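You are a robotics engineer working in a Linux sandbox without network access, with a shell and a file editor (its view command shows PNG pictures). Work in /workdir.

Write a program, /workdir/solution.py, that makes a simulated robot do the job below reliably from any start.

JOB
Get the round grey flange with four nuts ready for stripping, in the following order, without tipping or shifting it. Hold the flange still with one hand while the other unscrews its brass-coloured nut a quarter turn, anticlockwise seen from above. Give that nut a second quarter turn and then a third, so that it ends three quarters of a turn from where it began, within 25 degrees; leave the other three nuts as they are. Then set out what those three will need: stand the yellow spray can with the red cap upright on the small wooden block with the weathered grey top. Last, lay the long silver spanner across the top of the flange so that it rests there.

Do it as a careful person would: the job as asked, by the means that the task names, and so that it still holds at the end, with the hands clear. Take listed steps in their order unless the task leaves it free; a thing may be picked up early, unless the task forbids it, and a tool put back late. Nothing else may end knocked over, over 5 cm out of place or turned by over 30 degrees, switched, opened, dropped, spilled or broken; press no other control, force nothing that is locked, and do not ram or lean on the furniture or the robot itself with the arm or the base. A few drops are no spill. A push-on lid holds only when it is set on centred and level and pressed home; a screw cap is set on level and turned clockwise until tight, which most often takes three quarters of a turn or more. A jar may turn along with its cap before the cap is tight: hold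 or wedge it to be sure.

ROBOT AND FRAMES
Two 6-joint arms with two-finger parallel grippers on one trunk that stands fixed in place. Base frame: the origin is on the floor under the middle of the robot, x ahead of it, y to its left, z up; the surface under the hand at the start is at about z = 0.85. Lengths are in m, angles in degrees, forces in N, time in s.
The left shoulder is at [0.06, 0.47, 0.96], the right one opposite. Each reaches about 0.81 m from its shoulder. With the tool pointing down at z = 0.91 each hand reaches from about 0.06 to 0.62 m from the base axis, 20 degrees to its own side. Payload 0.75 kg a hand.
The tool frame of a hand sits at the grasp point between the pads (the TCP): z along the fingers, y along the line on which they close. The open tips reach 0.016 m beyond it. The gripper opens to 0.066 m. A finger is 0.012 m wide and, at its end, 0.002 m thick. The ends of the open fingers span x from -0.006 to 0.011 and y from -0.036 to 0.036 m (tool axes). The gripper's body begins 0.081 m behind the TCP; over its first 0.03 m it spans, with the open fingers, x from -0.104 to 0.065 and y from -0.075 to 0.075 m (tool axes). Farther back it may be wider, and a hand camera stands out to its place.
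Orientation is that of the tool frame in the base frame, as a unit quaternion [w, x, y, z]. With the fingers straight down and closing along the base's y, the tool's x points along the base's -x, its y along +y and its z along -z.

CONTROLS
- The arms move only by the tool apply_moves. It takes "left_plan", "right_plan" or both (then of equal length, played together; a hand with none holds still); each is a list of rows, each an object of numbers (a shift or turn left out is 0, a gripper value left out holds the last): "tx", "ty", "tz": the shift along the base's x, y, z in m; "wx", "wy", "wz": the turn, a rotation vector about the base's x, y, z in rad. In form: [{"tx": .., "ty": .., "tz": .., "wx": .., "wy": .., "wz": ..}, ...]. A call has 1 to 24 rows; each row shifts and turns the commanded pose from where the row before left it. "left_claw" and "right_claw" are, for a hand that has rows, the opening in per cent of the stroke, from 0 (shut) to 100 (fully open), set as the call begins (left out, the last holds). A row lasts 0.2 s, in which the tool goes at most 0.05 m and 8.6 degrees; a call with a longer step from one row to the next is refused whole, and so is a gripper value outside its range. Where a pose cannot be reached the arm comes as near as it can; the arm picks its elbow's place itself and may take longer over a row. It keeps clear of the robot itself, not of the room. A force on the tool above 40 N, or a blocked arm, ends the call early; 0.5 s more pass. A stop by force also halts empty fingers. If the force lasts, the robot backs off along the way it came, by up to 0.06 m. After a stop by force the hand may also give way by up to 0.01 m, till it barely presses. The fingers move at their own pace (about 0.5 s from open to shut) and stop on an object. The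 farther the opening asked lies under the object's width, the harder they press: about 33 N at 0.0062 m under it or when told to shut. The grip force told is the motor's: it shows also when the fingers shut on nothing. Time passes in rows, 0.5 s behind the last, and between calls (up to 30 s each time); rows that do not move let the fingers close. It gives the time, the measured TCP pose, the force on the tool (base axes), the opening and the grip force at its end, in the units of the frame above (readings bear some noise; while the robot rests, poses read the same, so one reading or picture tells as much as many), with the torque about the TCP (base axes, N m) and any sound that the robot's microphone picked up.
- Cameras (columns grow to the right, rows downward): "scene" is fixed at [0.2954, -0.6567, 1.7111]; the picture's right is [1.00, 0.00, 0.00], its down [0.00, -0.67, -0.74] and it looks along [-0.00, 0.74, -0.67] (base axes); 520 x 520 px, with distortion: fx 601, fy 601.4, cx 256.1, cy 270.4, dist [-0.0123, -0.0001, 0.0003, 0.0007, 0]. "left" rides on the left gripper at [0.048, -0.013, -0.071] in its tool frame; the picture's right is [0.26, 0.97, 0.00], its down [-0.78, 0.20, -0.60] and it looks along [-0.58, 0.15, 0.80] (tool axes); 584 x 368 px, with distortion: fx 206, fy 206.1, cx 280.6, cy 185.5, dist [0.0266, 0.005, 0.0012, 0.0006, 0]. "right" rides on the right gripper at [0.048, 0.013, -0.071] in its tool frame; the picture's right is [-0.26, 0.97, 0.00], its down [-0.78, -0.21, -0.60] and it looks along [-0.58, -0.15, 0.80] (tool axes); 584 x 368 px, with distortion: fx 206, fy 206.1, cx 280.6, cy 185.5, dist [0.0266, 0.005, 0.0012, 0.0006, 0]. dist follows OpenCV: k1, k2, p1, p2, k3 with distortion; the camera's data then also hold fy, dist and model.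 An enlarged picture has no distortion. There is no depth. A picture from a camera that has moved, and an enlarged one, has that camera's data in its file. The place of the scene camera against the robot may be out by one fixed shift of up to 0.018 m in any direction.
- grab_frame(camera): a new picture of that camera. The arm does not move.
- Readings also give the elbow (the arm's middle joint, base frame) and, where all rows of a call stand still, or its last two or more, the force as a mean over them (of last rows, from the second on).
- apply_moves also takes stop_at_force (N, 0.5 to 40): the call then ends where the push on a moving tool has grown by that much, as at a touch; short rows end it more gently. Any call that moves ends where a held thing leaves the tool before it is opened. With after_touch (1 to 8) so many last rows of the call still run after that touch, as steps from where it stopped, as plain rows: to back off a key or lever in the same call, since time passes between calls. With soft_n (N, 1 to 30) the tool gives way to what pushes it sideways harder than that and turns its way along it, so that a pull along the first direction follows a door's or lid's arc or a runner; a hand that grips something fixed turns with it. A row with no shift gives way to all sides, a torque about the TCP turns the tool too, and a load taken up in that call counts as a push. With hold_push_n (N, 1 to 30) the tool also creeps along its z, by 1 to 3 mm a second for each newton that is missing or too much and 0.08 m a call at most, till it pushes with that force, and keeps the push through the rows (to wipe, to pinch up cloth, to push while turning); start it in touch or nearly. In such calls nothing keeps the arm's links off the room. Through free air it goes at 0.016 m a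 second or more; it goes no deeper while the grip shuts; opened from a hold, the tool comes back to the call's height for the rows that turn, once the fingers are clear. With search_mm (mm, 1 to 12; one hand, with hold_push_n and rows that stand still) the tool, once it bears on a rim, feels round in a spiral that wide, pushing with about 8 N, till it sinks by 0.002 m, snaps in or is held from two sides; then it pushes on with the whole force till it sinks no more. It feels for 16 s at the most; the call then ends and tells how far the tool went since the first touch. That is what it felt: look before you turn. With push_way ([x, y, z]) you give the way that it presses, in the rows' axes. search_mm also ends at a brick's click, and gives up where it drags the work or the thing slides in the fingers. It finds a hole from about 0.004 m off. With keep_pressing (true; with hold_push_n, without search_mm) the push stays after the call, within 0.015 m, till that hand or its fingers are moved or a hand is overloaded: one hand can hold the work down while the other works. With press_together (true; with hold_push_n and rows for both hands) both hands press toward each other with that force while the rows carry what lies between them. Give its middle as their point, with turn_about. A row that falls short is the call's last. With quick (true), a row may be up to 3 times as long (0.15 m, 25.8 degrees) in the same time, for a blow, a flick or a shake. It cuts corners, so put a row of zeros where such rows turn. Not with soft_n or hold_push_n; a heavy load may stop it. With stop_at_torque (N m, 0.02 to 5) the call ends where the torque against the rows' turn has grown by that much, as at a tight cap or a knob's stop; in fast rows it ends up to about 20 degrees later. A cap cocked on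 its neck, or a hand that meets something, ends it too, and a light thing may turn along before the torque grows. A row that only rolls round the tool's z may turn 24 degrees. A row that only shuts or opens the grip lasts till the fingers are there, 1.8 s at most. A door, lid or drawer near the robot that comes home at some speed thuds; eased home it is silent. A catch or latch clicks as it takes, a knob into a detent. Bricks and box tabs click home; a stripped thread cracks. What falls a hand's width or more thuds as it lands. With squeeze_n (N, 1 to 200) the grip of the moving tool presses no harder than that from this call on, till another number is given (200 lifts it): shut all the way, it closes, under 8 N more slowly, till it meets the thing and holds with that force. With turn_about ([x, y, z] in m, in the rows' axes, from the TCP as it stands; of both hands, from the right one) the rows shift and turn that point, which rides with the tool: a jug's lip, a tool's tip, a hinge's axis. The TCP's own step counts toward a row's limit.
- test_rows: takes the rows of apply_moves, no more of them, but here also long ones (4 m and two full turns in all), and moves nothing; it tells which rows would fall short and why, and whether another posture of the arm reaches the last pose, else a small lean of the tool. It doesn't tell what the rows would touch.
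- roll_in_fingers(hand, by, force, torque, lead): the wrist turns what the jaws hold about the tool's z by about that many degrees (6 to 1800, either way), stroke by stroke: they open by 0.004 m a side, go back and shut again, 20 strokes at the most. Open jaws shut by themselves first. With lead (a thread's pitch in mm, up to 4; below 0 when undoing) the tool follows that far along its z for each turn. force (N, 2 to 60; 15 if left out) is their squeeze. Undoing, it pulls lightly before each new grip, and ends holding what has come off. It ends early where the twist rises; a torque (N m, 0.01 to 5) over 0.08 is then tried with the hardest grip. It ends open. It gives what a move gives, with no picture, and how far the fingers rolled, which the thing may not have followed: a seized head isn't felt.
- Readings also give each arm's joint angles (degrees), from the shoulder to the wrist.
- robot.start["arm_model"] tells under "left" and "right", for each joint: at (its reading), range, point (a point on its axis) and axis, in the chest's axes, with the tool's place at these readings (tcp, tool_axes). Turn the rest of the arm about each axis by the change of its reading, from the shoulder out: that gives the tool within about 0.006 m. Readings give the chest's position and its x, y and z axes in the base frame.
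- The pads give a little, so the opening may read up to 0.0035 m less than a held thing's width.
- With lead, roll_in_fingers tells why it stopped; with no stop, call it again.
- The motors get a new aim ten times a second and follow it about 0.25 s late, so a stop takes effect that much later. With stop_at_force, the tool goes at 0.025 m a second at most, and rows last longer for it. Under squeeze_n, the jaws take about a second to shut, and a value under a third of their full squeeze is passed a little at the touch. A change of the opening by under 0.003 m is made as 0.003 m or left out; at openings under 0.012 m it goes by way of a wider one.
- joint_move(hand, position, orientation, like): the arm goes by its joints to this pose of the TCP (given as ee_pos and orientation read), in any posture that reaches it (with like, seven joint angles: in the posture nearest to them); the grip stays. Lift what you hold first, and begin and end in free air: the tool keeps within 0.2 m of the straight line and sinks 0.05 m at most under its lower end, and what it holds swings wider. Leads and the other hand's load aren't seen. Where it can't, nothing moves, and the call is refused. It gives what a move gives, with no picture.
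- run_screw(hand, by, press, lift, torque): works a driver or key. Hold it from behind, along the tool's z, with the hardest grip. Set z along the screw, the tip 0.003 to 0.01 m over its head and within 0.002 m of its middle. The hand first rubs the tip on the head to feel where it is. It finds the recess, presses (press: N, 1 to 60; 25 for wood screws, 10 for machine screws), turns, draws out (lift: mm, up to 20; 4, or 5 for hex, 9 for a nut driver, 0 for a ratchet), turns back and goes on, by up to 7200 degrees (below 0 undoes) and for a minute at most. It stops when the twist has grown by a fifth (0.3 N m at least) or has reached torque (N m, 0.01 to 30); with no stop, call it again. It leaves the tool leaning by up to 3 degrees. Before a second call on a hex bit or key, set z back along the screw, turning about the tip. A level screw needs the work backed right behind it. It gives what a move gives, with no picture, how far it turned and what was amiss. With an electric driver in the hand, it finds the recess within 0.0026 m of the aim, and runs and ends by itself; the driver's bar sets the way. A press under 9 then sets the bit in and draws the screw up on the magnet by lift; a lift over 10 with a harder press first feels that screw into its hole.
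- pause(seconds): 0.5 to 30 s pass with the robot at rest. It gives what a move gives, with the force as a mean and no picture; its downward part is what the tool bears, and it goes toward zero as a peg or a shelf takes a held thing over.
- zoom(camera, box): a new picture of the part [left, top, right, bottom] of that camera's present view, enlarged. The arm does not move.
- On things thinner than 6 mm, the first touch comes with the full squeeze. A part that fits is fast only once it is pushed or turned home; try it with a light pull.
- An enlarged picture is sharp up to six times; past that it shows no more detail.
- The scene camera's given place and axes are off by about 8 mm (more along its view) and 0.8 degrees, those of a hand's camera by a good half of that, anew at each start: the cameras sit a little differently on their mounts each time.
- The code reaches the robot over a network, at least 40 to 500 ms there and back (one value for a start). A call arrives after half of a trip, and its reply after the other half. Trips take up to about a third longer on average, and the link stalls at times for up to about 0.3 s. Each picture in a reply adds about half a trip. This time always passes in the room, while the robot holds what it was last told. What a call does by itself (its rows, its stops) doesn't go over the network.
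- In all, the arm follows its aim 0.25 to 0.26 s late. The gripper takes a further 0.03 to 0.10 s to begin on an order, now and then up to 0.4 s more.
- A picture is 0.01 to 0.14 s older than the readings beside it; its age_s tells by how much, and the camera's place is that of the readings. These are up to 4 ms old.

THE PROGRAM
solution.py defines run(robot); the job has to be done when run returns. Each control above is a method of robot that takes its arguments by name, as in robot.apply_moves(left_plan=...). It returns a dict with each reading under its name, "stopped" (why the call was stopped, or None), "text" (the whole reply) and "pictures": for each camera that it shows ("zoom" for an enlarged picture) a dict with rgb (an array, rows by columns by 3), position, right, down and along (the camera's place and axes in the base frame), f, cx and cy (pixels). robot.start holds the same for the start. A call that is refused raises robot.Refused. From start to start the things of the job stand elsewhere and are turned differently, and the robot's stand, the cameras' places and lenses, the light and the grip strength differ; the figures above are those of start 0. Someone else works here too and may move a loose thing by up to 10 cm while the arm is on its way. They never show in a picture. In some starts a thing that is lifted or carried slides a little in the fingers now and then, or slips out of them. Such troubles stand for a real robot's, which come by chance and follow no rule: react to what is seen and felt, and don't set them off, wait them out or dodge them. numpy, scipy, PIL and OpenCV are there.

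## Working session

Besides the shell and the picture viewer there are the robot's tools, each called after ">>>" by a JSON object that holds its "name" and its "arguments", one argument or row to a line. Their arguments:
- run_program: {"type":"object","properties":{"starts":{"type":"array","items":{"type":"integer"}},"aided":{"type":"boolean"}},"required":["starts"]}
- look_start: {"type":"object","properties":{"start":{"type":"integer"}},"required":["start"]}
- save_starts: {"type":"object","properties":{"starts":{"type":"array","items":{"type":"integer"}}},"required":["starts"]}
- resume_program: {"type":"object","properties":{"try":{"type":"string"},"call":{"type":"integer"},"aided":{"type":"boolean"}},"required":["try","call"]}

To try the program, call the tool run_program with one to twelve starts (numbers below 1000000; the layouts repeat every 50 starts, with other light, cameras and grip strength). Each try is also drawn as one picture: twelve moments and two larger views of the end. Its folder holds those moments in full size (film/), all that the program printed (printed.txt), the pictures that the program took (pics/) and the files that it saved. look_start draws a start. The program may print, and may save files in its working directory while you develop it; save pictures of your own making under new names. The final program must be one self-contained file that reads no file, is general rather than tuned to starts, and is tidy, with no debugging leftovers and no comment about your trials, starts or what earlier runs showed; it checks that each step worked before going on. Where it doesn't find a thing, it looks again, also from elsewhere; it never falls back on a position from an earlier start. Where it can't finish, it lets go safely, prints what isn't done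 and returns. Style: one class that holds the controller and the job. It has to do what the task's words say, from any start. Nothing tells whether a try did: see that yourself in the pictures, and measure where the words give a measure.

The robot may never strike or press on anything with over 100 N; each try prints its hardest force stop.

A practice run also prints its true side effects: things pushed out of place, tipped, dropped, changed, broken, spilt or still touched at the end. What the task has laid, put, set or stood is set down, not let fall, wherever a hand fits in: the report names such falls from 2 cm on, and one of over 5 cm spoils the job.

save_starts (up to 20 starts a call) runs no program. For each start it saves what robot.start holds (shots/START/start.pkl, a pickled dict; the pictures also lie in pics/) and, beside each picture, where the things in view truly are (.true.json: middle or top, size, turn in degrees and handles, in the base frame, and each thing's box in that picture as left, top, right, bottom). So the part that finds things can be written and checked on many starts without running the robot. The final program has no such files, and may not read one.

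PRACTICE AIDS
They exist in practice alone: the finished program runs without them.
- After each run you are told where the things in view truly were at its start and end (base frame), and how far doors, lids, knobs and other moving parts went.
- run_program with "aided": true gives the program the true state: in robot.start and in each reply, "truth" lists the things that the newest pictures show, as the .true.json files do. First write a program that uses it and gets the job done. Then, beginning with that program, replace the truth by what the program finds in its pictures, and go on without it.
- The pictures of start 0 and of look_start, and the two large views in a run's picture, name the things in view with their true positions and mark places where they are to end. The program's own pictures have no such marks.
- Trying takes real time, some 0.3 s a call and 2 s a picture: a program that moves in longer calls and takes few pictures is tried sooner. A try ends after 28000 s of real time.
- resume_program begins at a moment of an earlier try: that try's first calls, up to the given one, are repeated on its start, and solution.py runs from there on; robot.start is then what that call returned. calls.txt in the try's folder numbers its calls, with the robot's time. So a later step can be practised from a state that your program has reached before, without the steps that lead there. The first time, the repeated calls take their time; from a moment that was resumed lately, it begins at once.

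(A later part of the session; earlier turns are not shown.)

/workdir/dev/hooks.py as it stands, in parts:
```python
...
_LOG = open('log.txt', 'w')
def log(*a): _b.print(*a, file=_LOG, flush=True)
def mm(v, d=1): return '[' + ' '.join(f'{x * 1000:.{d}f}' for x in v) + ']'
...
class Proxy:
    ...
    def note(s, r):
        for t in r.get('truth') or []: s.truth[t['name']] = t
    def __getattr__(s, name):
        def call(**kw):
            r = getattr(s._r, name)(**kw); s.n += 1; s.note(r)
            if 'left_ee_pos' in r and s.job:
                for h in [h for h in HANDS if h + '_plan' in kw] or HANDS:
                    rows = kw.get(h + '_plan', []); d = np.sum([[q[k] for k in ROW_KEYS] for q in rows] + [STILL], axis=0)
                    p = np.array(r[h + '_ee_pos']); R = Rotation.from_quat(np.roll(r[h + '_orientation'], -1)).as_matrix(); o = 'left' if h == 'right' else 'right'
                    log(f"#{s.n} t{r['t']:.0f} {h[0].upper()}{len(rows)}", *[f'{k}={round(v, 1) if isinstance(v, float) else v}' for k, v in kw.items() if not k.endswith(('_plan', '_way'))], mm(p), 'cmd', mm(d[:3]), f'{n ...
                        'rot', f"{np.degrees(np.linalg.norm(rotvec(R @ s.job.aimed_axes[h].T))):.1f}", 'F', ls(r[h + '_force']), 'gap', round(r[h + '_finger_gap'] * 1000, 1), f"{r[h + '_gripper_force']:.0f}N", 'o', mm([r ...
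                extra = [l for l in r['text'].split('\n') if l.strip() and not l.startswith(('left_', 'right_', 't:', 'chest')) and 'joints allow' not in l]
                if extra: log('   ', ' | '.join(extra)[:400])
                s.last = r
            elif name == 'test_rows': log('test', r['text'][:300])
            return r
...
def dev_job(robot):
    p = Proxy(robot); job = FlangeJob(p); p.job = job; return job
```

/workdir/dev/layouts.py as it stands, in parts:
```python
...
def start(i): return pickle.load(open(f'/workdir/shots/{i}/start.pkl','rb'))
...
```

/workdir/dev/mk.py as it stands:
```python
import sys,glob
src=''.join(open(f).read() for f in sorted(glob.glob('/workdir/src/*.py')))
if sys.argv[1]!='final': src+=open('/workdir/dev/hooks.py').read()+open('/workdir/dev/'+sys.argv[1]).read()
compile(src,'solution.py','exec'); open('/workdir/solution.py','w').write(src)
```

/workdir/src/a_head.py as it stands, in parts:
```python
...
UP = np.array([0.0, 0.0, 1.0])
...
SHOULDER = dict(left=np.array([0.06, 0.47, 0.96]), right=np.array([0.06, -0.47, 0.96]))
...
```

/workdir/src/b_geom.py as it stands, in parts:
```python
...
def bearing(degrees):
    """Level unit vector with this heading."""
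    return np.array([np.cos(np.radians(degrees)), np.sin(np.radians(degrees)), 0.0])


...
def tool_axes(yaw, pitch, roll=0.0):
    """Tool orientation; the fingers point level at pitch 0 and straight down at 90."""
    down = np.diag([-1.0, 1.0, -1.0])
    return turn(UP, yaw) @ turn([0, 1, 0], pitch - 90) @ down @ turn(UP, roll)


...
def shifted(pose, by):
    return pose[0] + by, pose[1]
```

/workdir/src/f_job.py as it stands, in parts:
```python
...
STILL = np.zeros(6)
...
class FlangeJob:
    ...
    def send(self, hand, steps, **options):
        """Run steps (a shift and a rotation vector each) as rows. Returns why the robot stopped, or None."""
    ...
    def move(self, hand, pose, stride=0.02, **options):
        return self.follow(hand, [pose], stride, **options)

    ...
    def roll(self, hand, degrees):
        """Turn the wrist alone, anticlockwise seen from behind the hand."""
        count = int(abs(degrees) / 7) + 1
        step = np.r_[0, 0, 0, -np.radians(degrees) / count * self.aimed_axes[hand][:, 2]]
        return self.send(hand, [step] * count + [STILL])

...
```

```bash
cd /workdir; grep -v "^  v0" runs/009_start1/log.txt | cut -c1-165 | sed -n '5,200p'
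```

```text
  > locate (flange, 0.45, 0.8) -> ([526.9 176.3 846.2] yaw -0.0 tilt 0.6)
  > face_brass () -> (([527.3 176.9 846.5] yaw 48.0 tilt 0.8), 2.934)
  > fit_nut () -> (([563.8 217.0 846.7] yaw 62.7 tilt 0.8), 0.9931)
  > locate (can, 0.62, 0.8) -> ([404.4 -241.9 850.6] yaw 0.0 tilt 0.5)
  > locate (block, 0.62, 0.8) -> ([285.3 -69.9 849.4] yaw 1.4 tilt 0.2)
  > locate (spanner, 0.62, 0.8) -> ([358.6 452.8 849.0] yaw 114.1 tilt 0.4)
  > locate (beam, 0.62, 0.8) -> ([529.7 -199.6 850.5] yaw 89.4 tilt 0.2)
{flange: ([527.3 176.9 850.0] yaw 47.7 tilt 0.0), can: ([404.4 -241.9 850.0] yaw 0.0 tilt 0.0), block: ([285.3 -69.9 850.0] yaw 1.4 tilt 0.0), spanner: ([358.6 452.8
#3 t13 R24 [404.5 -342.0 1152.7] cmd [116.5 -282.8 34.1] 11d err [3.6 -0.8 -3.2] rot 1.1 F [15 6 12] gap 65.9 0N o [1123.7] 0 
#4 t17 R14 [306.0 -562.7 1163.0] cmd [-96.6 -217.7 4.1] 12d err [-1.9 -3.0 6.2] rot 1.8 F [10 -2 9] gap 65.9 0N o [1123.7] -0 
#5 t20 L15 [463.5 215.7 1019.8] cmd [139.6 -46.1 -103.7] 34d err [-4.5 1.6 -0.2] rot 0.8 F [-15 8 -5] gap 65.9 0N o [1162.6] 11 
  > locate (flange, 0.45, 0.8) -> ([525.5 175.5 847.6] yaw 0.0 tilt 0.4)
  > face_brass () -> (([527.4 176.9 850.1] yaw 48.0 tilt 0.8), 2.812)
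  > fit_nut () -> (([563.8 217.0 850.2] yaw 62.7 tilt 0.8), 0.9907)
  > locate (can, 0.62, 0.8) -> ([404.4 -241.9 850.5] yaw 0.0 tilt 0.5)
  > locate (block, 0.62, 0.8) -> ([285.4 -69.7 849.4] yaw 1.2 tilt 0.3)
  > locate (spanner, 0.62, 0.8) -> ([358.7 452.7 849.0] yaw 114.1 tilt 0.4)
  > locate (beam, 0.62, 0.8) -> ([529.8 -199.7 850.5] yaw 89.4 tilt 0.2)
  > locate (flange, 0.13, 4) -> ([534.0 176.1 850.2] yaw 0.0 tilt 1.9)
  > face_brass () -> (([534.0 176.1 850.2] yaw 46.0 tilt 1.9), 2.593)
  > fit_nut () -> (([572.3 216.5 849.4] yaw 61.5 tilt 1.9), 0.982)
  > level (left, 47.73) -> ([533.5 183.1 850.0] yaw 47.7 tilt 0.0)
     skew [1.4 1.3 1.1] rise [1.5]
  > sight_flange (left) -> (14.91, 0.982)
{flange: ([533.5 183.1 850.0] yaw 47.7 tilt 0.0), can: ([410.6 -235.6 850.0] yaw 0.0 tilt 0.0), block: ([291.6 -63.4 850.0] yaw 1.2 tilt 0.0), spanner: ([364.9 459.0
#10 t31 L15 [313.9 377.6 1157.1] cmd [-159.2 165.4 138.7] 11d err [9.6 -3.5 -1.4] rot 1.2 F [7 -4 0] gap 65.9 0N o [1162.5] 4 
#11 t36 R24 [485.2 -106.3 1093.2] cmd [182.0 456.7 -67.4] 62d err [-2.3 -0.2 -1.9] rot 1.3 F [-17 -15 -12] gap 65.9 0N o [1157.6] 0 
#12 t42 R24 [425.9 36.1 1030.4] cmd [-60.1 142.9 -65.1] 14d err [0.8 -0.5 2.3] rot 1.0 F [3 4 7] gap 65.9 0N o [1158.2] 1 
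#13 t43 R2 [427.8 38.9 1022.1] cmd [1.9 2.6 -10.0] 0d err [0.0 0.2 1.7] rot 0.9 F [2 3 7] gap 65.9 0N o [1158.3] -0 
  > locate (flange, 0.13, 4) -> ([540.6 189.0 853.7] yaw 0.0 tilt 2.7)
  > face_brass () -> (([540.6 189.0 853.7] yaw 42.0 tilt 2.7), 2.839)
  > fit_nut () -> (([579.7 225.1 854.2] yaw 53.2 tilt 2.7), 0.3964)
  > level (right, 47.73) -> ([529.6 193.0 850.0] yaw 47.7 tilt 0.0)
     skew [-2.5 1.0 5.7] rise [-0.3]
  > sight_flange (right) -> (11.2, 0.3964)
{flange: ([529.6 193.0 850.0] yaw 47.7 tilt 0.0), can: ([406.6 -225.8 850.0] yaw 0.0 tilt 0.0), block: ([287.6 -53.6 850.0] yaw 1.2 tilt 0.0), spanner: ([360.9 468.8
  > plan_hold () -> (0.02434, ([-65.0 29.2 49.0] yaw -170.7 tilt 119.3), [-0.0007 -0.0006], -89.68)
#16 t57 R1 right_claw=0.0 [427.8 38.8 1017.7] cmd [0.0 0.0 0.0] 0d err [0.0 -0.1 -4.4] rot 0.9 F [5 6 7] gap 0.0 26N o [1159.4] 2 
#17 t62 R20 [465.1 164.4 974.0] cmd [36.4 125.7 -38.3] 32d err [0.9 -0.1 -5.4] rot 1.0 F [-15 -28 -3] gap 0.0 25N o [1159.6] 2 
#18 t63 R3 [465.0 165.8 967.9] cmd [-0.9 0.1 -10.0] 0d err [0.8 1.3 3.9] rot 0.9 F [3 6 6] gap 0.0 26N o [1159.7] 1 
#19 t64 R2 [463.7 164.4 953.4] cmd [-0.8 -1.3 -6.3] 0d err [-0.5 -0.1 -8.2] rot 1.3 F [6 11 3] gap 0.0 26N o [1159.7] 1 
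#20 t65 R2 [463.4 164.5 956.1] cmd [0.5 0.1 6.0] 0d err [-0.8 -0.0 -3.3] rot 1.4 F [-11 -23 -2] gap 0.0 26N o [1159.8] 2 
  > settle (right, 0.005) -> 0.003373
hover fit (([524.0 195.4 853.9] yaw 47.7 tilt 2.0), 0.8493, 0.8077) [-5.6 2.4 3.9]
#22 t66 R3 [463.8 165.3 954.2] cmd [0.8 0.0 -11.2] 0d err [-0.4 0.8 9.3] rot 1.0 F [3 6 4] gap 0.0 26N o [1159.8] 0 
#23 t68 R3 [462.4 163.3 938.4] cmd [0.4 -0.8 -10.1] 0d err [-1.8 -1.2 -5.7] rot 1.3 F [4 9 4] gap 0.0 25N o [1159.9] 0 
  > settle (right, 0.005) -> 0.002415
hover fit (([524.2 195.0 853.9] yaw 47.7 tilt 2.0), 0.725, 0.9077) [-5.4 2.0 3.9]
#25 t69 R3 [463.3 164.3 930.2] cmd [1.8 1.2 -12.6] 0d err [-0.9 -0.2 4.4] rot 1.4 F [-10 -18 3] gap 0.0 26N o [1159.8] 1 
#26 t70 R2 [464.5 165.0 925.2] cmd [0.9 0.2 -7.7] 0d err [0.3 0.5 2.7] rot 1.0 F [-1 -3 5] gap 0.0 26N o [1159.8] 1 
#27 t71 R2 [465.2 165.3 923.0] cmd [-0.3 -0.5 -4.7] 0d err [1.0 0.8 2.5] rot 1.0 F [2 4 6] gap 0.0 25N o [1159.9] 1 
  > settle (right, 0.005) -> 0.003839
hover fit (([524.3 194.5 854.3] yaw 47.7 tilt 1.9), 0.6288, 0.9457) [-5.2 1.6 4.3]
#29 t74 R12 hold_push_n=8 [466.2 167.5 905.2] cmd [0.0 0.0 0.0] 0d err [1.0 2.2 -17.8] rot 1.9 F [0 2 10] gap 0.0 25N o [1160.0] 1 
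vs plan [2.0 3.0 5.8]
#30 t78 R12 hold_push_n=8 keep_pressing=True [466.6 168.0 905.1] cmd [0.0 0.0 0.0] 0d err [0.4 0.5 -0.1] rot 2.2 F [-2 -3 13] gap 0.0 26N o [1160.1] 1 
vs plan [2.4 3.5 5.7]
press fit (([524.4 195.0 854.4] yaw 47.7 tilt 2.1), 0.596, 0.7519) [-5.2 2.0 4.4]
#32 t79 L1 left_claw=47.0 [311.4 378.8 1160.1] cmd [0.0 0.0 0.0] 0d err [0.1 0.3 0.0] rot 0.7 F [3 1 1] gap 30.9 0N o [905.0] 11 
#33 t83 L19 [542.7 244.1 1014.4] cmd [235.8 -138.3 -144.0] 41d err [-4.5 3.6 -1.7] rot 0.9 F [-26 11 -10] gap 30.9 0N o [904.9] 12 
  > locate (flange, 0.13, 4) -> ([533.2 182.4 849.9] yaw -0.0 tilt 0.5)
  > face_brass () -> (([533.2 182.4 849.9] yaw 46.0 tilt 0.5), 1.77)
  > fit_nut () -> (([570.1 222.9 849.7] yaw 64.0 tilt 0.5), 0.9981)
  > level (left, 47.73) -> ([534.7 182.6 850.0] yaw 47.7 tilt 0.0)
     skew [1.6 0.9 1.3] rise [1.6]
  > sight_flange (left) -> (16.34, 0.9981)
#36 t86 L9 [571.3 220.7 970.0] cmd [29.3 -23.3 -42.3] 1d err [-0.7 -0.1 -2.1] rot 1.0 F [-9 5 -0] gap 30.9 0N o [904.9] 12 
#37 t88 L3 [573.1 219.4 932.0] cmd [0.7 0.1 -15.6] 0d err [1.1 -1.4 -22.4] rot 3.2 F [28 -13 2] gap 30.9 0N o [904.9] 12 
#38 t89 L3 [571.1 220.7 965.5] cmd [-1.1 1.4 14.0] 0d err [-0.9 -0.1 19.5] rot 1.4 F [-12 5 -3] gap 30.9 0N o [904.9] 11 
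#39 t90 L3 [572.7 219.8 935.8] cmd [0.9 0.1 -12.9] 0d err [0.7 -1.0 -16.8] rot 2.8 F [28 -13 2] gap 30.9 0N o [904.9] 12 
#40 t91 L3 [571.6 220.7 966.4] cmd [-0.7 1.0 10.2] 0d err [-0.4 -0.1 20.4] rot 1.0 F [-16 6 -4] gap 30.9 0N o [904.9] 12 
#41 t93 L3 [571.7 220.4 929.8] cmd [0.4 0.1 -13.5] 0d err [-0.3 -0.4 -23.1] rot 3.2 F [32 -16 2] gap 30.9 0N o [904.9] 12 
#42 t94 L4 [572.1 221.4 968.5] cmd [0.3 0.4 16.2] 0d err [0.1 0.6 22.5] rot 1.1 F [-10 3 0] gap 30.9 0N o [904.9] 12 
#43 t96 L3 [572.3 220.9 930.6] cmd [-0.1 -0.6 -14.7] 0d err [0.3 0.1 -23.2] rot 3.2 F [31 -14 2] gap 30.9 0N o [904.9] 11 
#44 t97 L3 [572.2 221.2 967.5] cmd [-0.3 -0.1 15.4] 0d err [0.2 0.4 21.5] rot 1.0 F [-7 4 -1] gap 30.9 0N o [904.9] 12 
#45 t98 L3 [572.8 220.7 933.7] cmd [-0.2 -0.4 -14.1] 0d err [0.8 -0.1 -19.7] rot 3.1 F [29 -14 2] gap 30.9 0N o [904.9] 12 
  > settle (left, 0.005) -> 0.01228
  > locate (flange, 0.13, 4) -> ([535.4 182.8 850.6] yaw -0.0 tilt 0.1)
  > face_brass () -> (([535.4 182.8 850.6] yaw 46.0 tilt 0.1), 1.25)
  > fit_nut () -> (([571.7 223.3 851.0] yaw 63.9 tilt 0.1), 0.9919)
  > level (left, 47.73) -> ([535.0 182.9 850.0] yaw 47.7 tilt 0.0)
     skew [1.5 1.0 0.9] rise [0.9]
  > sight_flange (left) -> (15.85, 0.9919)
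#48 t100 L2 [571.4 221.5 931.9] cmd [-0.4 0.5 -5.4] 4d err [-1.0 0.3 3.6] rot 2.7 F [-7 3 -8] gap 30.9 0N o [904.9] 12 
#49 t101 L2 [572.0 221.2 926.3] cmd [1.0 -0.3 -4.3] 0d err [-0.4 0.0 -1.3] rot 2.8 F [31 -14 4] gap 30.9 0N o [904.9] 11 
  > settle (left, 0.003) -> 0.0005834
#50 t102 L3 [572.3 220.9 910.8] cmd [0.4 -0.0 -12.9] 0d err [-0.1 -0.3 -2.6] rot 3.0 F [32 -16 1] gap 30.9 0N o [904.9] 12 
#51 t103 L2 [572.2 220.9 906.8] cmd [0.1 0.3 -3.6] 0d err [-0.2 -0.3 -0.4] rot 3.0 F [34 -17 2] gap 30.9 0N o [904.9] 11 
  > settle (left, 0.002) -> 0.0003542
  > fit_nut () -> (([570.6 223.5 850.3] yaw 62.6 tilt 0.0), 0.9879)
nut in tool [2.8 0.4 6.2] truth 1080.0
#55 t106 L6 [572.2 221.8 909.1] cmd [0.0 0.0 0.0] 30d err [0.0 0.9 2.3] rot 2.6 F [6 -3 -4] gap 30.9 0N o [904.9] 11 
  > fit_nut () -> (([569.8 224.0 850.3] yaw 63.1 tilt 0.0), 0.9201)
nut in tool [2.8 1.0 8.5] truth 1080.0
#59 t109 L10 [572.7 220.7 920.3] cmd [0.0 0.0 0.0] 60d err [0.5 -1.1 11.2] rot 2.2 F [-9 4 -2] gap 30.9 0N o [904.9] 11 
  > fit_nut () -> (([570.9 222.8 850.3] yaw 63.6 tilt 0.0), 0.891)
nut in tool [2.1 -0.9 19.6] truth 1080.0
#63 t113 L14 [547.3 233.6 1018.0] cmd [-28.6 13.4 96.4] 3d err [3.2 -0.5 1.3] rot 2.2 F [-14 6 -7] gap 30.9 0N o [904.9] 12 
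#64 t118 L20 [307.9 378.8 1170.4] cmd [-243.0 147.5 141.1] 70d err [3.6 -2.3 11.3] rot 0.8 F [10 -5 8] gap 30.9 0N o [904.8] 12 
#65 t121 R13 [459.8 153.2 935.4] cmd [-7.7 -10.4 94.6] 0d err [-0.2 -4.6 -64.0] rot 3.4 F [0 0 -8] gap 0.0 26N o [1170.0] 6 
#66 t126 R24 [476.9 97.3 1109.4] cmd [15.1 -62.8 153.7] 6d err [2.0 6.9 20.3] rot 2.0 F [-1 1 -2] gap 0.0 26N o [1169.8] 4 
#67 t132 R24 [528.4 -336.6 1156.0] cmd [46.9 -431.7 36.8] 43d err [4.6 -2.2 9.8] rot 1.5 F [17 6 8] gap 0.0 25N o [1169.9] 2 
#68 t135 R13 [309.1 -556.8 1202.6] cmd [-217.5 -217.6 34.3] 40d err [-1.8 -2.6 12.3] rot 1.1 F [11 -2 9] gap 0.0 25N o [1169.8] 2 
```

```bash
cd /workdir; for i in 6 7 11; do echo == $i; grep -v "^  v0" runs/009_start$i/log.txt | awk '/plan_hold/{f=1} f' | grep -v "locate\|face_brass\|fit_nut\|> level\|skew" | cut -c1-150 | sed -e 's/ gap .* o / o /' | awk '!/^#/ || /hold_push|reach|force|block/ || /L[0-9]/' | head -42; done
```

```text
== 6
  > plan_hold () -> (2.493, ([65.1 38.0 51.0] yaw -4.1 tilt 134.5), [-17.6947   2.6921], 49.68)
  > settle (right, 0.005) -> 0.004577
hover fit (([534.8 152.7 857.9] yaw -147.4 tilt 0.8), 0.764, 0.7597) [-7.6 2.7 7.9]
  > settle (right, 0.005) -> 0.002269
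hover fit (([534.0 153.4 857.8] yaw -147.4 tilt 0.8), 0.8067, 0.7209) [-8.4 3.3 7.8]
  > settle (right, 0.005) -> 0.003325
hover fit (([533.1 153.8 857.7] yaw -147.4 tilt 1.0), 0.7176, 0.6744) [-9.3 3.8 7.7]
#26 t63 R12 hold_push_n=8 [509.5 85.2 909.5] cmd [0.0 0.0 0.0] 0d err [2.0 2.7 -14.5] rot 1.6 F [7 11 12] o [1160.9] 1 
vs plan [1.5 2.2 8.7]
#27 t66 R12 hold_push_n=8 keep_pressing=True [510.5 85.4 909.6] cmd [0.0 0.0 0.0] 0d err [1.0 0.2 0.1] rot 1.7 F [2 3 12] o [1160.9] -0 
vs plan [2.5 2.4 8.8]
press fit (([531.9 154.5 858.4] yaw -147.4 tilt 1.1), 0.5158, 0.5659) [-10.6 4.4 8.4]
#29 t67 L1 left_claw=47.0 [309.4 377.8 1160.9] cmd [0.0 0.0 0.0] 0d err [0.0 0.0 0.0] rot 0.8 F [4 -2 4] o [909.5] 12 
#30 t72 L24 [494.6 175.9 1010.7] cmd [187.2 -207.0 -146.5] 98d err [-2.0 5.1 -3.7] rot 1.2 F [-22 13 -8] o [909.5] 11 
#31 t73 L3 [500.9 163.1 1003.8] cmd [6.2 -11.2 -6.4] 4d err [0.1 -1.6 -0.5] rot 1.3 F [-24 14 -9] o [909.5] 11 
  > sight_flange (left) -> (14.29, 0.9515)
#34 t75 L6 [500.3 132.3 966.4] cmd [0.7 -32.7 -38.0] 1d err [-1.3 1.9 0.6] rot 1.6 F [-21 14 -4] o [909.5] 12 
#35 t77 L3 [504.2 129.0 956.0] cmd [1.3 -1.9 -15.6] 0d err [2.6 -1.4 5.2] rot 1.4 F [6 -3 8] o [909.5] 12 
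#36 t78 L2 [501.6 130.3 941.2] cmd [-2.6 1.4 -9.4] 0d err [-0.0 -0.1 -5.4] rot 1.5 F [10 -5 5] o [909.5] 12 
  > settle (left, 0.005) -> 0.001218
  > sight_flange (left) -> (14.54, 0.9917)
#39 t80 L7 [499.4 124.0 929.6] cmd [0.7 -7.4 -11.4] 33d err [-2.9 1.1 -0.2] rot 1.1 F [-17 12 -2] o [909.5] 12 
#40 t81 L2 [501.8 122.4 924.6] cmd [2.9 -1.1 -4.4] 0d err [-0.5 -0.5 -0.6] rot 1.2 F [-22 14 -2] o [909.5] 11 
  > settle (left, 0.003) -> 0.0008117
#41 t82 L3 [502.9 116.4 916.1] cmd [-0.5 -5.6 -12.9] 0d err [1.6 -0.4 4.4] rot 0.9 F [-3 2 4] o [909.5] 11 
#42 t83 L2 [503.2 116.8 908.9] cmd [-1.6 0.4 -7.8] 0d err [1.9 -0.0 0.6] rot 1.0 F [7 -3 7] o [909.5] 10 
#43 t84 L2 [501.0 117.5 903.0] cmd [-1.9 0.0 -3.4] 0d err [-0.3 0.7 -2.5] rot 1.1 F [20 -10 12] o [909.5] 12 
#44 t85 L2 [501.0 117.5 903.0] cmd [0.3 -0.7 2.2] 0d err [-0.3 0.7 -2.2] rot 1.1 F [7 -2 6] o [909.3] 12 
#45 t86 L2 [500.9 117.5 903.1] cmd [0.3 -0.7 2.2] 0d err [-0.4 0.7 -2.1] rot 1.1 F [-9 6 -0] o [909.4] 12 
#46 t87 L2 [499.4 116.1 904.8] cmd [0.4 -0.7 2.1] 0d err [-1.9 -0.7 -0.4] rot 1.0 F [-10 8 -1] o [909.4] 12 
#47 t88 L2 [500.7 115.1 906.8] cmd [1.9 0.7 0.4] 0d err [-0.6 -1.7 1.6] rot 1.0 F [-23 14 -4] o [909.4] 13 
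#48 t89 L2 [501.0 115.1 907.0] cmd [0.6 1.7 -1.6] 0d err [-0.3 -1.7 1.8] rot 1.0 F [-11 6 0] o [909.4] 13 
#49 t90 L2 [502.8 116.6 906.8] cmd [0.3 1.7 -1.8] 0d err [1.5 -0.2 1.6] rot 0.9 F [0 -1 4] o [909.4] 12 
#50 t90 L2 [501.8 117.7 903.0] cmd [-1.5 0.2 -1.6] 0d err [0.5 0.9 -2.2] rot 0.9 F [13 -10 9] o [909.3] 12 
  > settle (left, 0.002) -> 0.002367
nut in tool [4.9 -1.6 4.6] truth 1080.0
#54 t94 L11 [500.8 119.5 903.1] cmd [0.0 0.0 0.0] 66d err [-1.0 1.8 0.1] rot 1.6 F [-24 15 -3] o [909.4] 12 
nut in tool [6.0 4.9 5.3] truth 1080.0
#58 t96 L10 [498.7 113.0 902.4] cmd [0.0 0.0 0.0] 60d err [-2.1 -6.5 -0.7] rot 0.8 F [18 -14 11] o [909.3] 12 
nut in tool [-0.4 -1.1 2.6] truth 1080.0
#62 t99 L11 [510.4 151.4 987.5] cmd [7.7 37.3 107.4] 3d err [4.0 1.1 -22.3] rot 2.8 F [8 -5 -5] o [909.5] 12 
#63 t103 L17 [310.9 380.0 1180.9] cmd [-206.1 229.7 171.1] 73d err [6.6 -1.1 22.3] rot 1.2 F [7 -4 1] o [909.5] 12 
== 7
  > plan_hold () -> (0.8604, ([53.7 -60.3 48.7] yaw 15.7 tilt 117.6), [-12.7046   2.9049], -57.8)
  > settle (right, 0.005) -> 0.003344
hover fit (([545.0 124.7 856.9] yaw -135.1 tilt 2.1), 0.8123, 0.7769) [-6.7 -0.8 6.9]
  > settle (right, 0.005) -> 0.000628
hover fit (([544.6 125.4 857.0] yaw -135.1 tilt 2.0), 0.771, 0.9077) [-7.1 -0.1 7.0]
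  > settle (right, 0.005) -> 0.002877
hover fit (([544.4 126.1 856.9] yaw -135.1 tilt 2.2), 0.8027, 0.9385) [-7.3 0.6 6.9]
#27 t76 R12 hold_push_n=8 [472.2 132.6 902.9] cmd [0.0 0.0 0.0] 0d err [1.5 1.6 -14.0] rot 1.6 F [1 3 10] o [1161.0] 1 
vs plan [1.0 2.2 8.8]
#28 t79 R12 hold_push_n=8 keep_pressing=True [472.5 132.8 902.8] cmd [0.0 0.0 0.0] 0d err [0.3 0.2 -0.1] rot 1.7 F [-3 -7 12] o [1161.2] 2
vs plan [1.3 2.4 8.7]
press fit (([544.5 126.7 857.0] yaw -135.1 tilt 2.2), 0.4384, 0.9308) [-7.2 1.2 7.0]
#30 t80 L1 left_claw=47.0 [309.0 378.4 1161.2] cmd [0.0 0.0 0.0] 0d err [-0.2 -0.4 0.0] rot 1.0 F [2 -2 1] o [902.8] 12 
#31 t86 L22 [502.4 133.3 1007.3] cmd [193.7 -250.9 -149.8] 16d err [-0.3 5.8 -4.1] rot 0.7 F [-24 18 -9] o [902.7] 12 
  > sight_flange (left) -> (14.12, 1)
#34 t89 L9 [512.1 112.6 985.3] cmd [18.2 -41.3 -39.6] 1d err [-8.5 20.6 17.6] rot 1.0 F [-7 5 1] o [902.7] 12 
    left hand out of reach, approached as far as the arm can: row 5 (row 5: the arm is stretched; short by 0.007 m and 0.0 degrees)
  > settle (left, 0.005) -> 0.04755
  > sight_flange (left) -> (14.06, 1)
#37 t91 L7 [513.1 100.1 952.7] cmd [6.3 -23.1 -38.6] 26d err [-5.3 10.6 6.0] rot 13.2 F [8 -6 1] o [902.7] 11 
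    left hand out of reach, approached as far as the arm can: row 4 (row 4: the arm is stretched; short by 0.008 m and 4.0 degrees)
  > settle (left, 0.003) -> 0.03201
#38 t93 L6 [516.1 85.1 935.0] cmd [4.3 -15.0 -30.7] 13d err [-1.3 0.0 13.0] rot 1.3 F [-16 13 -3] o [902.7] 12 
#39 t95 L4 [516.3 84.9 904.1] cmd [1.3 -0.0 -20.1] 0d err [-1.1 -0.2 -10.8] rot 0.8 F [16 -12 3] o [902.7] 11 
  > settle (left, 0.002) -> 0.001281
nut in tool [0.3 -1.1 6.6] truth 1080.0
#43 t98 L2 [516.4 85.2 905.5] cmd [0.0 0.0 0.0] 6d err [0.1 0.3 1.4] rot 0.8 F [-16 12 -5] o [902.7] 12 
nut in tool [0.5 -0.6 8.0] truth 1080.0
#47 t102 L10 [517.2 84.8 915.1] cmd [0.0 0.0 0.0] 60d err [0.8 -0.4 9.6] rot 1.3 F [-2 2 3] o [902.6] 12 
nut in tool [0.6 -0.5 17.6] truth 1080.0
#51 t108 L15 [501.6 122.4 987.2] cmd [-16.6 39.6 96.0] 3d err [1.0 -2.0 -23.9] rot 2.2 F [2 -1 -7] o [902.6] 12 
#52 t112 L19 [310.5 380.2 1181.0] cmd [-197.3 258.7 169.1] 40d err [6.2 -0.9 24.7] rot 1.7 F [12 -6 9] o [902.6] 13 
== 11
  > plan_hold () -> (5.142, ([-79.7 26.2 46.3] yaw -112.5 tilt 109.1), [-0.016  -0.0053], -103.4)
  > settle (right, 0.005) -> 0.004153
hover fit (([537.9 251.0 857.9] yaw 60.0 tilt 1.5), 0.7268, 0.7231) [-3.3 -5.7 7.9]
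  > settle (right, 0.005) -> 0.02013
hover fit (([537.5 250.5 858.9] yaw 60.0 tilt 1.6), 0.6642, 0.9538) [-3.8 -6.1 8.9]
  > settle (right, 0.005) -> 0.00217
hover fit (([536.7 251.3 858.7] yaw 60.0 tilt 1.5), 0.5304, 0.9538) [-4.6 -5.3 8.7]
#33 t76 R12 hold_push_n=8 [478.4 200.7 901.7] cmd [0.0 0.0 0.0] 0d err [0.0 0.9 -10.9] rot 0.4 F [9 16 4] o [1160.2] 1 
    right hand out of reach, approached as far as the arm can: row 11 (row 11: joint 2 at its end (1 is at the shoulder); short by 0.0 m and 0.0 degre
vs plan [-0.2 0.0 7.1]
#34 t77 R12 hold_push_n=8 keep_pressing=True [478.1 200.7 901.5] cmd [0.0 0.0 0.0] 0d err [-0.3 0.0 -0.2] rot 1.0 F [9 27 5] o [1160.2] 0 
    right hand out of reach, approached as far as the arm can: row 3 (row 3: joint 2 at its end (1 is at the shoulder); short by 0.0 m and 0.0 degrees
vs plan [-0.5 0.0 6.9]
press fit (([537.8 252.3 837.0] yaw 60.0 tilt 4.0), 0.4024, 0.9385) [-3.4 -4.3 -13.0]
#36 t78 L1 left_claw=47.0 [310.0 379.3 1160.2] cmd [0.0 0.0 0.0] 0d err [-0.2 -0.3 0.0] rot 0.6 F [3 -0 2] o [901.5] 5 
#37 t83 L19 [567.0 302.8 1014.2] cmd [258.8 -77.8 -143.5] 54d err [-1.8 1.3 -2.5] rot 1.2 F [-30 10 -11] o [901.5] 5 
  > sight_flange (left) -> (14.46, 1)
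#40 t85 L5 [568.1 291.5 964.5] cmd [0.2 -12.8 -42.6] 0d err [0.9 1.5 -7.1] rot 1.7 F [18 -7 6] o [901.5] 4 
#41 t86 L3 [567.6 289.8 949.6] cmd [-0.9 -1.5 -12.8] 0d err [0.4 -0.2 -2.1] rot 1.9 F [20 -6 6] o [901.5] 6 
  > settle (left, 0.005) -> 0.00441
  > sight_flange (left) -> (14.38, 0.9531)
#44 t88 L6 [565.1 289.6 934.5] cmd [-1.7 -0.1 -15.2] 32d err [-0.8 -0.1 0.1] rot 2.5 F [19 -6 4] o [901.6] 7 
#45 t90 L2 [565.5 289.6 929.9] cmd [0.8 0.1 -6.1] 0d err [-0.4 -0.1 1.5] rot 2.4 F [-6 1 -3] o [901.6] 6 
#46 t90 L2 [565.6 289.5 929.9] cmd [0.4 0.1 -3.4] 0d err [-0.3 -0.2 3.4] rot 2.4 F [14 -5 5] o [901.6] 5 
#47 t92 L2 [566.1 289.2 928.4] cmd [0.3 0.2 -3.4] 0d err [0.2 -0.5 1.9] rot 2.2 F [12 -4 6] o [901.6] 6 
  > settle (left, 0.003) -> 0.00216
#48 t93 L3 [566.1 289.2 916.2] cmd [-0.2 0.5 -14.5] 0d err [0.2 -0.5 2.3] rot 1.9 F [10 -3 6] o [901.6] 6 
#49 t94 L2 [565.8 289.4 909.5] cmd [-0.2 0.5 -7.1] 0d err [-0.1 -0.3 0.4] rot 1.9 F [9 -3 6] o [901.6] 6 
#50 t95 L2 [565.4 289.5 906.5] cmd [0.1 0.3 -3.1] 0d err [-0.5 -0.2 0.1] rot 1.9 F [9 -4 4] o [901.6] 6 
  > settle (left, 0.002) -> 0.0005526
nut in tool [2.0 0.2 6.1] truth 1080.0
#54 t98 L11 [566.0 287.6 900.4] cmd [0.0 0.0 0.0] 65d err [0.6 -1.9 -6.1] rot 1.1 F [14 -6 3] o [901.5] 6 
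nut in tool [2.0 4.2 0.1] truth 1080.0
#58 t102 L10 [564.7 291.0 904.8] cmd [0.0 0.0 0.0] 60d err [-1.3 3.4 4.4] rot 1.7 F [-22 8 -4] o [901.5] 5 
nut in tool [0.7 1.4 4.4] truth 1080.0
#62 t106 L15 [567.8 289.2 1017.6] cmd [1.2 -1.3 111.5] 3d err [1.9 -0.5 1.3] rot 1.4 F [-28 10 -11] o [901.6] 6 
#63 t111 L24 [332.3 370.9 1148.3] cmd [-241.6 84.1 129.4] 77d err [6.1 -2.4 1.3] rot 0.7 F [12 -3 7] o [901.6] 7 
#64 t113 L4 [309.8 378.5 1161.4] cmd [-21.9 7.8 11.8] 7d err [-0.6 -0.2 1.3] rot 0.7 F [11 -4 8] o [901.6] 6 
```

```bash
cd /workdir; python3 - <<'E'
p='dev/hooks.py'; s=open(p).read()
s=s.replace("""s.n += 1; s.note(r)
""","""s.n += 1; s.note(r)
            _pk.dump((s.n, name, kw, {k: v for k, v in r.items() if k not in ('pictures', 'truth')}), _CALLS); _CALLS.flush()
""").replace("def log(*a)","_CALLS = open('calls.pkl', 'wb')\ndef log(*a)")
open(p,'w').write(s)
E
cat > dev/e8.py <<'E'
def run(robot):
    s = dev_job(robot); h = 'left'
    _pk.dump((0, 'start', {}, {k: v for k, v in robot.start.items() if k not in ('pictures', 'truth')}), _CALLS)
    az = -26
    P = (SHOULDER[h] * [1, 1, 0] + .555 * bearing(az) + .96 * UP, tool_axes(az, 90))
    s.move(h, shifted(P, .04 * UP - .03 * bearing(az)), .03)
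    s.move(h, P)
    def dz(d, n, rest=1): s.send(h, [np.r_[0, 0, d / n, 0, 0, 0]] * n + [STILL] * rest)
    for n in (1, 5, 20):
        log('n', n)
        for d in (-.015, .015, -.015, .015): dz(d, n)
    log('small')
    for d in (-.002,) * 5 + (.002,) * 5: dz(d, 1)
    log('down, pause, roll')
    dz(-.015, 2); s.state = s.robot.pause(seconds=5); dz(0, 20); s.roll(h, 30); s.roll(h, -30); s.roll(h, 30); s.roll(h, -30)
    log('up, roll')
    dz(.015, 2); s.roll(h, 30); s.roll(h, -30); s.roll(h, 30); s.roll(h, -30)
    log('down, slow roll')
    dz(-.015, 2)
    for k in (1, -1): s.send(h, [np.r_[0, 0, 0, -k * np.radians(1.5) * s.aimed_axes[h][:, 2]]] * 20 + [STILL])
    log('up, stop_at_force down')
    dz(.015, 2); s.send(h, [np.r_[0, 0, -.015, 0, 0, 0], STILL], stop_at_force=30)
    log('decaying wiggle')
    for sign in (1, -1):
        dz(sign * .015, 2)
        a = np.r_[0, .008 * (-sign) ** np.arange(1, 12) * 0 + .008 * (-1.0) ** np.arange(1, 12) * sign * .7 ** np.arange(11), 0]
        s.send(h, [np.r_[0, 0, d, 0, 0, 0] for d in np.diff(a)] + [STILL])
E
python3 dev/mk.py e8.py
```

```text
(no output)
```

>>> {"name": "run_program", "arguments": {
  "starts": [1,8],
  "aided": true
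}}

```text
start 1: the program ran to its end; ended at 99 s after 45 calls; force stops 0; side effects: none; picture: runs/010_start1/film.png
truly, at the start (base frame, m): bolted pipe flange middle [0.533, 0.185, 0.867], turned -87.0 degrees; brass flange nut middle [0.569, 0.225, 0.896], turned to 1080.0 degrees (shut 0.0, open 1440.0); rust remover middle [0.421, -0.227, 0.967], turned 75.0 degrees; weathered block middle [0.294, -0.062, 0.87], turned -178.0 degrees; bench spanner middle [0.36, 0.46, 0.853], turned 115.0 degrees; zinc flange nut middle [0.493, 0.221, 0.891], turned to -0.0 degrees (shut 0.0, open 1440.0); nut collar middle [0.493, 0.221, 0.885], slid to -0.0 (shut -0.001, open 0.009); black flange nut middle [0.497, 0.145, 0.891], turned to -0.0 degrees (shut 0.0, open 1440.0); outer nail middle [0.54, -0.03, 0.93], slid to 0.0 (shut 0.0, open 0.03); inner nail middle [0.54, -0.1, 0.93], slid to 0.0 (shut 0.0, open 0.03); nut collar middle [0.569, 0.225, 0.89], slid to 0.0053 (shut -0.001, open 0.009); bracket with rivet middle [0.53, 0.39, 0.885], turned 90.0 degrees; rusty flange nut middle [0.573, 0.149, 0.891], turned to -0.0 degrees (shut 0.0, open 1440.0); pine trial beam middle [0.54, -0.19, 0.885], turned 90.0 degrees; second brass screw middle [0.54, -0.27, 0.931], slid to 0.0 (shut 0.0, open 0.029); first brass screw middle [0.54, -0.35, 0.931], slid to 0.0 (shut 0.0, open 0.029)
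truly, at the end (base frame, m): bolted pipe flange middle [0.533, 0.185, 0.867], turned -87.0 degrees; brass flange nut middle [0.569, 0.225, 0.896], turned to 1080.0 degrees (shut 0.0, open 1440.0); rust remover middle [0.421, -0.227, 0.967], turned 75.0 degrees; weathered block middle [0.294, -0.062, 0.87], turned -178.0 degrees; bench spanner middle [0.36, 0.46, 0.853], turned 115.0 degrees; nut collar middle [0.569, 0.225, 0.89], slid to 0.0053 (shut -0.001, open 0.009); zinc flange nut middle [0.493, 0.221, 0.891], turned to -0.0 degrees (shut 0.0, open 1440.0); nut collar middle [0.493, 0.221, 0.885], slid to -0.0 (shut -0.001, open 0.009); rusty flange nut middle [0.573, 0.149, 0.891], turned to -0.0 degrees (shut 0.0, open 1440.0); bracket with rivet middle [0.53, 0.39, 0.885], turned 90.0 degrees; spare purple battery pack middle [0.74, 0.13, 0.882], turned 100.0 degrees; outer nail middle [0.54, -0.03, 0.93], slid to 0.0 (shut 0.0, open 0.03); counting scale unit dial middle [0.834, 0.21, 0.878], turned to 0.0 degrees (shut 0.0, open 120.0); zinc bolt middle [0.688, 0.478, 0.861], turned 87.0 degrees; counting scale tare button middle [0.841, 0.262, 0.883], slid to -0.0 (shut 0.0, open 0.003); zinc bolt middle [0.71, 0.478, 0.861], turned 87.0 degrees
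truly, parts that move: brass flange nut turns from 0 (shut) to 1440 (open) degrees: 1080 at the start, 1080 to 1080 on the way, 1080 at the end; zinc flange nut turns from 0 (shut) to 1440 (open) degrees: -0 at the start, -0 to -0 on the way, -0 at the end; nut collar slides from -1 (shut) to 9 (open) mm: -0 at the start, -0 to 5.3 on the way, -0 at the end; black flange nut turns from 0 (shut) to 1440 (open) degrees: -0 at the start, -0 to -0 on the way, -0 at the end; outer nail slides from 0 (shut) to 30 (open) mm: 0 at the start, 0 to 0 on the way, 0 at the end; inner nail slides from 0 (shut) to 30 (open) mm: 0 at the start, 0 to 0 on the way, 0 at the end; rusty flange nut turns from 0 (shut) to 1440 (open) degrees: -0 at the start, -0 to -0 on the way, -0 at the end; second brass screw slides from 0 (shut) to 29 (open) mm: 0 at the start, 0 to 0 on the way, 0 at the end

start 8: the program ran to its end; ended at 111 s after 45 calls; force stops 0; side effects: none; picture: runs/010_start8/film.png
truly, at the start (base frame, m): bolted pipe flange middle [0.499, 0.189, 0.867], turned -119.0 degrees; brass flange nut middle [0.551, 0.204, 0.896], turned to 1080.0 degrees (shut 0.0, open 1440.0); rust remover middle [0.341, -0.235, 0.967], turned -145.0 degrees; weathered block middle [0.353, -0.047, 0.87], turned -166.0 degrees; bench spanner middle [0.348, 0.452, 0.853], turned -106.0 degrees; black flange nut middle [0.447, 0.174, 0.891], turned to -0.0 degrees (shut 0.0, open 1440.0); impact wrench socket middle [0.568, -0.572, 1.087], turned to 0.0 degrees (shut 0.0, open 360.0); nut collar middle [0.447, 0.174, 0.885], slid to -0.0 (shut -0.001, open 0.009); zinc flange nut middle [0.484, 0.241, 0.891], turned to -0.0 degrees (shut 0.0, open 1440.0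); rusty flange nut middle [0.514, 0.137, 0.891], turned to -0.0 degrees (shut 0.0, open 1440.0); nut collar middle [0.514, 0.137, 0.885], slid to -0.0 (shut -0.001, open 0.009); trigger middle [0.641, -0.466, 1.029], slid to -0.0 (shut 0.0, open 0.008); first brass screw middle [0.54, -0.3, 0.931], slid to 0.0 (shut 0.0, open 0.029); impact driver chuck middle [0.606, -0.682, 1.087], turned to 0.0 degrees (shut 0.0, open 360.0); trigger middle [0.641, -0.574, 1.029], slid to -0.0 (shut 0.0, open 0.008); outer nail middle [0.54, 0.02, 0.93], slid to 0.0 (shut 0.0, open 0.03)
truly, at the end (base frame, m): bolted pipe flange middle [0.499, 0.189, 0.867], turned -119.0 degrees; brass flange nut middle [0.551, 0.204, 0.896], turned to 1080.0 degrees (shut 0.0, open 1440.0); rust remover middle [0.341, -0.235, 0.967], turned -145.0 degrees; weathered block middle [0.353, -0.047, 0.87], turned -166.0 degrees; bench spanner middle [0.348, 0.452, 0.853], turned -106.0 degrees; zinc flange nut middle [0.484, 0.241, 0.891], turned to -0.0 degrees (shut 0.0, open 1440.0); rusty flange nut middle [0.514, 0.137, 0.891], turned to -0.0 degrees (shut 0.0, open 1440.0); nut collar middle [0.514, 0.137, 0.885], slid to -0.0 (shut -0.001, open 0.009); black flange nut middle [0.447, 0.174, 0.891], turned to -0.0 degrees (shut 0.0, open 1440.0); nut collar middle [0.447, 0.174, 0.885], slid to -0.0 (shut -0.001, open 0.009); spare purple battery pack middle [0.74, 0.18, 0.882], turned 100.0 degrees; outer nail middle [0.54, 0.02, 0.93], slid to 0.0 (shut 0.0, open 0.03); charge check button middle [0.731, 0.117, 0.87], slid to -0.0 (shut 0.0, open 0.003); bracket with rivet middle [0.53, 0.44, 0.885], turned 90.0 degrees; inner nail middle [0.54, -0.05, 0.93], slid to 0.0 (shut 0.0, open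 0.03); counting scale unit dial middle [0.834, 0.26, 0.878], turned to 0.0 degrees (shut 0.0, open 120.0)
truly, parts that move: brass flange nut turns from 0 (shut) to 1440 (open) degrees: 1080 at the start, 1080 to 1080 on the way, 1080 at the end; black flange nut turns from 0 (shut) to 1440 (open) degrees: -0 at the start, -0 to -0 on the way, -0 at the end; impact wrench socket turns from 0 (shut) to 360 (open) degrees: 0 at the start, 0 to 0 on the way, 0 at the end; nut collar slides from -1 (shut) to 9 (open) mm: -0 at the start, -0 to -0 on the way, -0 at the end; zinc flange nut turns from 0 (shut) to 1440 (open) degrees: -0 at the start, -0 to -0 on the way, -0 at the end; rusty flange nut turns from 0 (shut) to 1440 (open) degrees: -0 at the start, -0 to -0 on the way, -0 at the end; trigger slides from 0 (shut) to 8 (open) mm: -0 at the start, -0 to -0 on the way, -0 at the end; first brass screw slides from 0 (shut) to 29 (open) mm: 0 at the start, 0 to 0 on the way, 0 at the end
```

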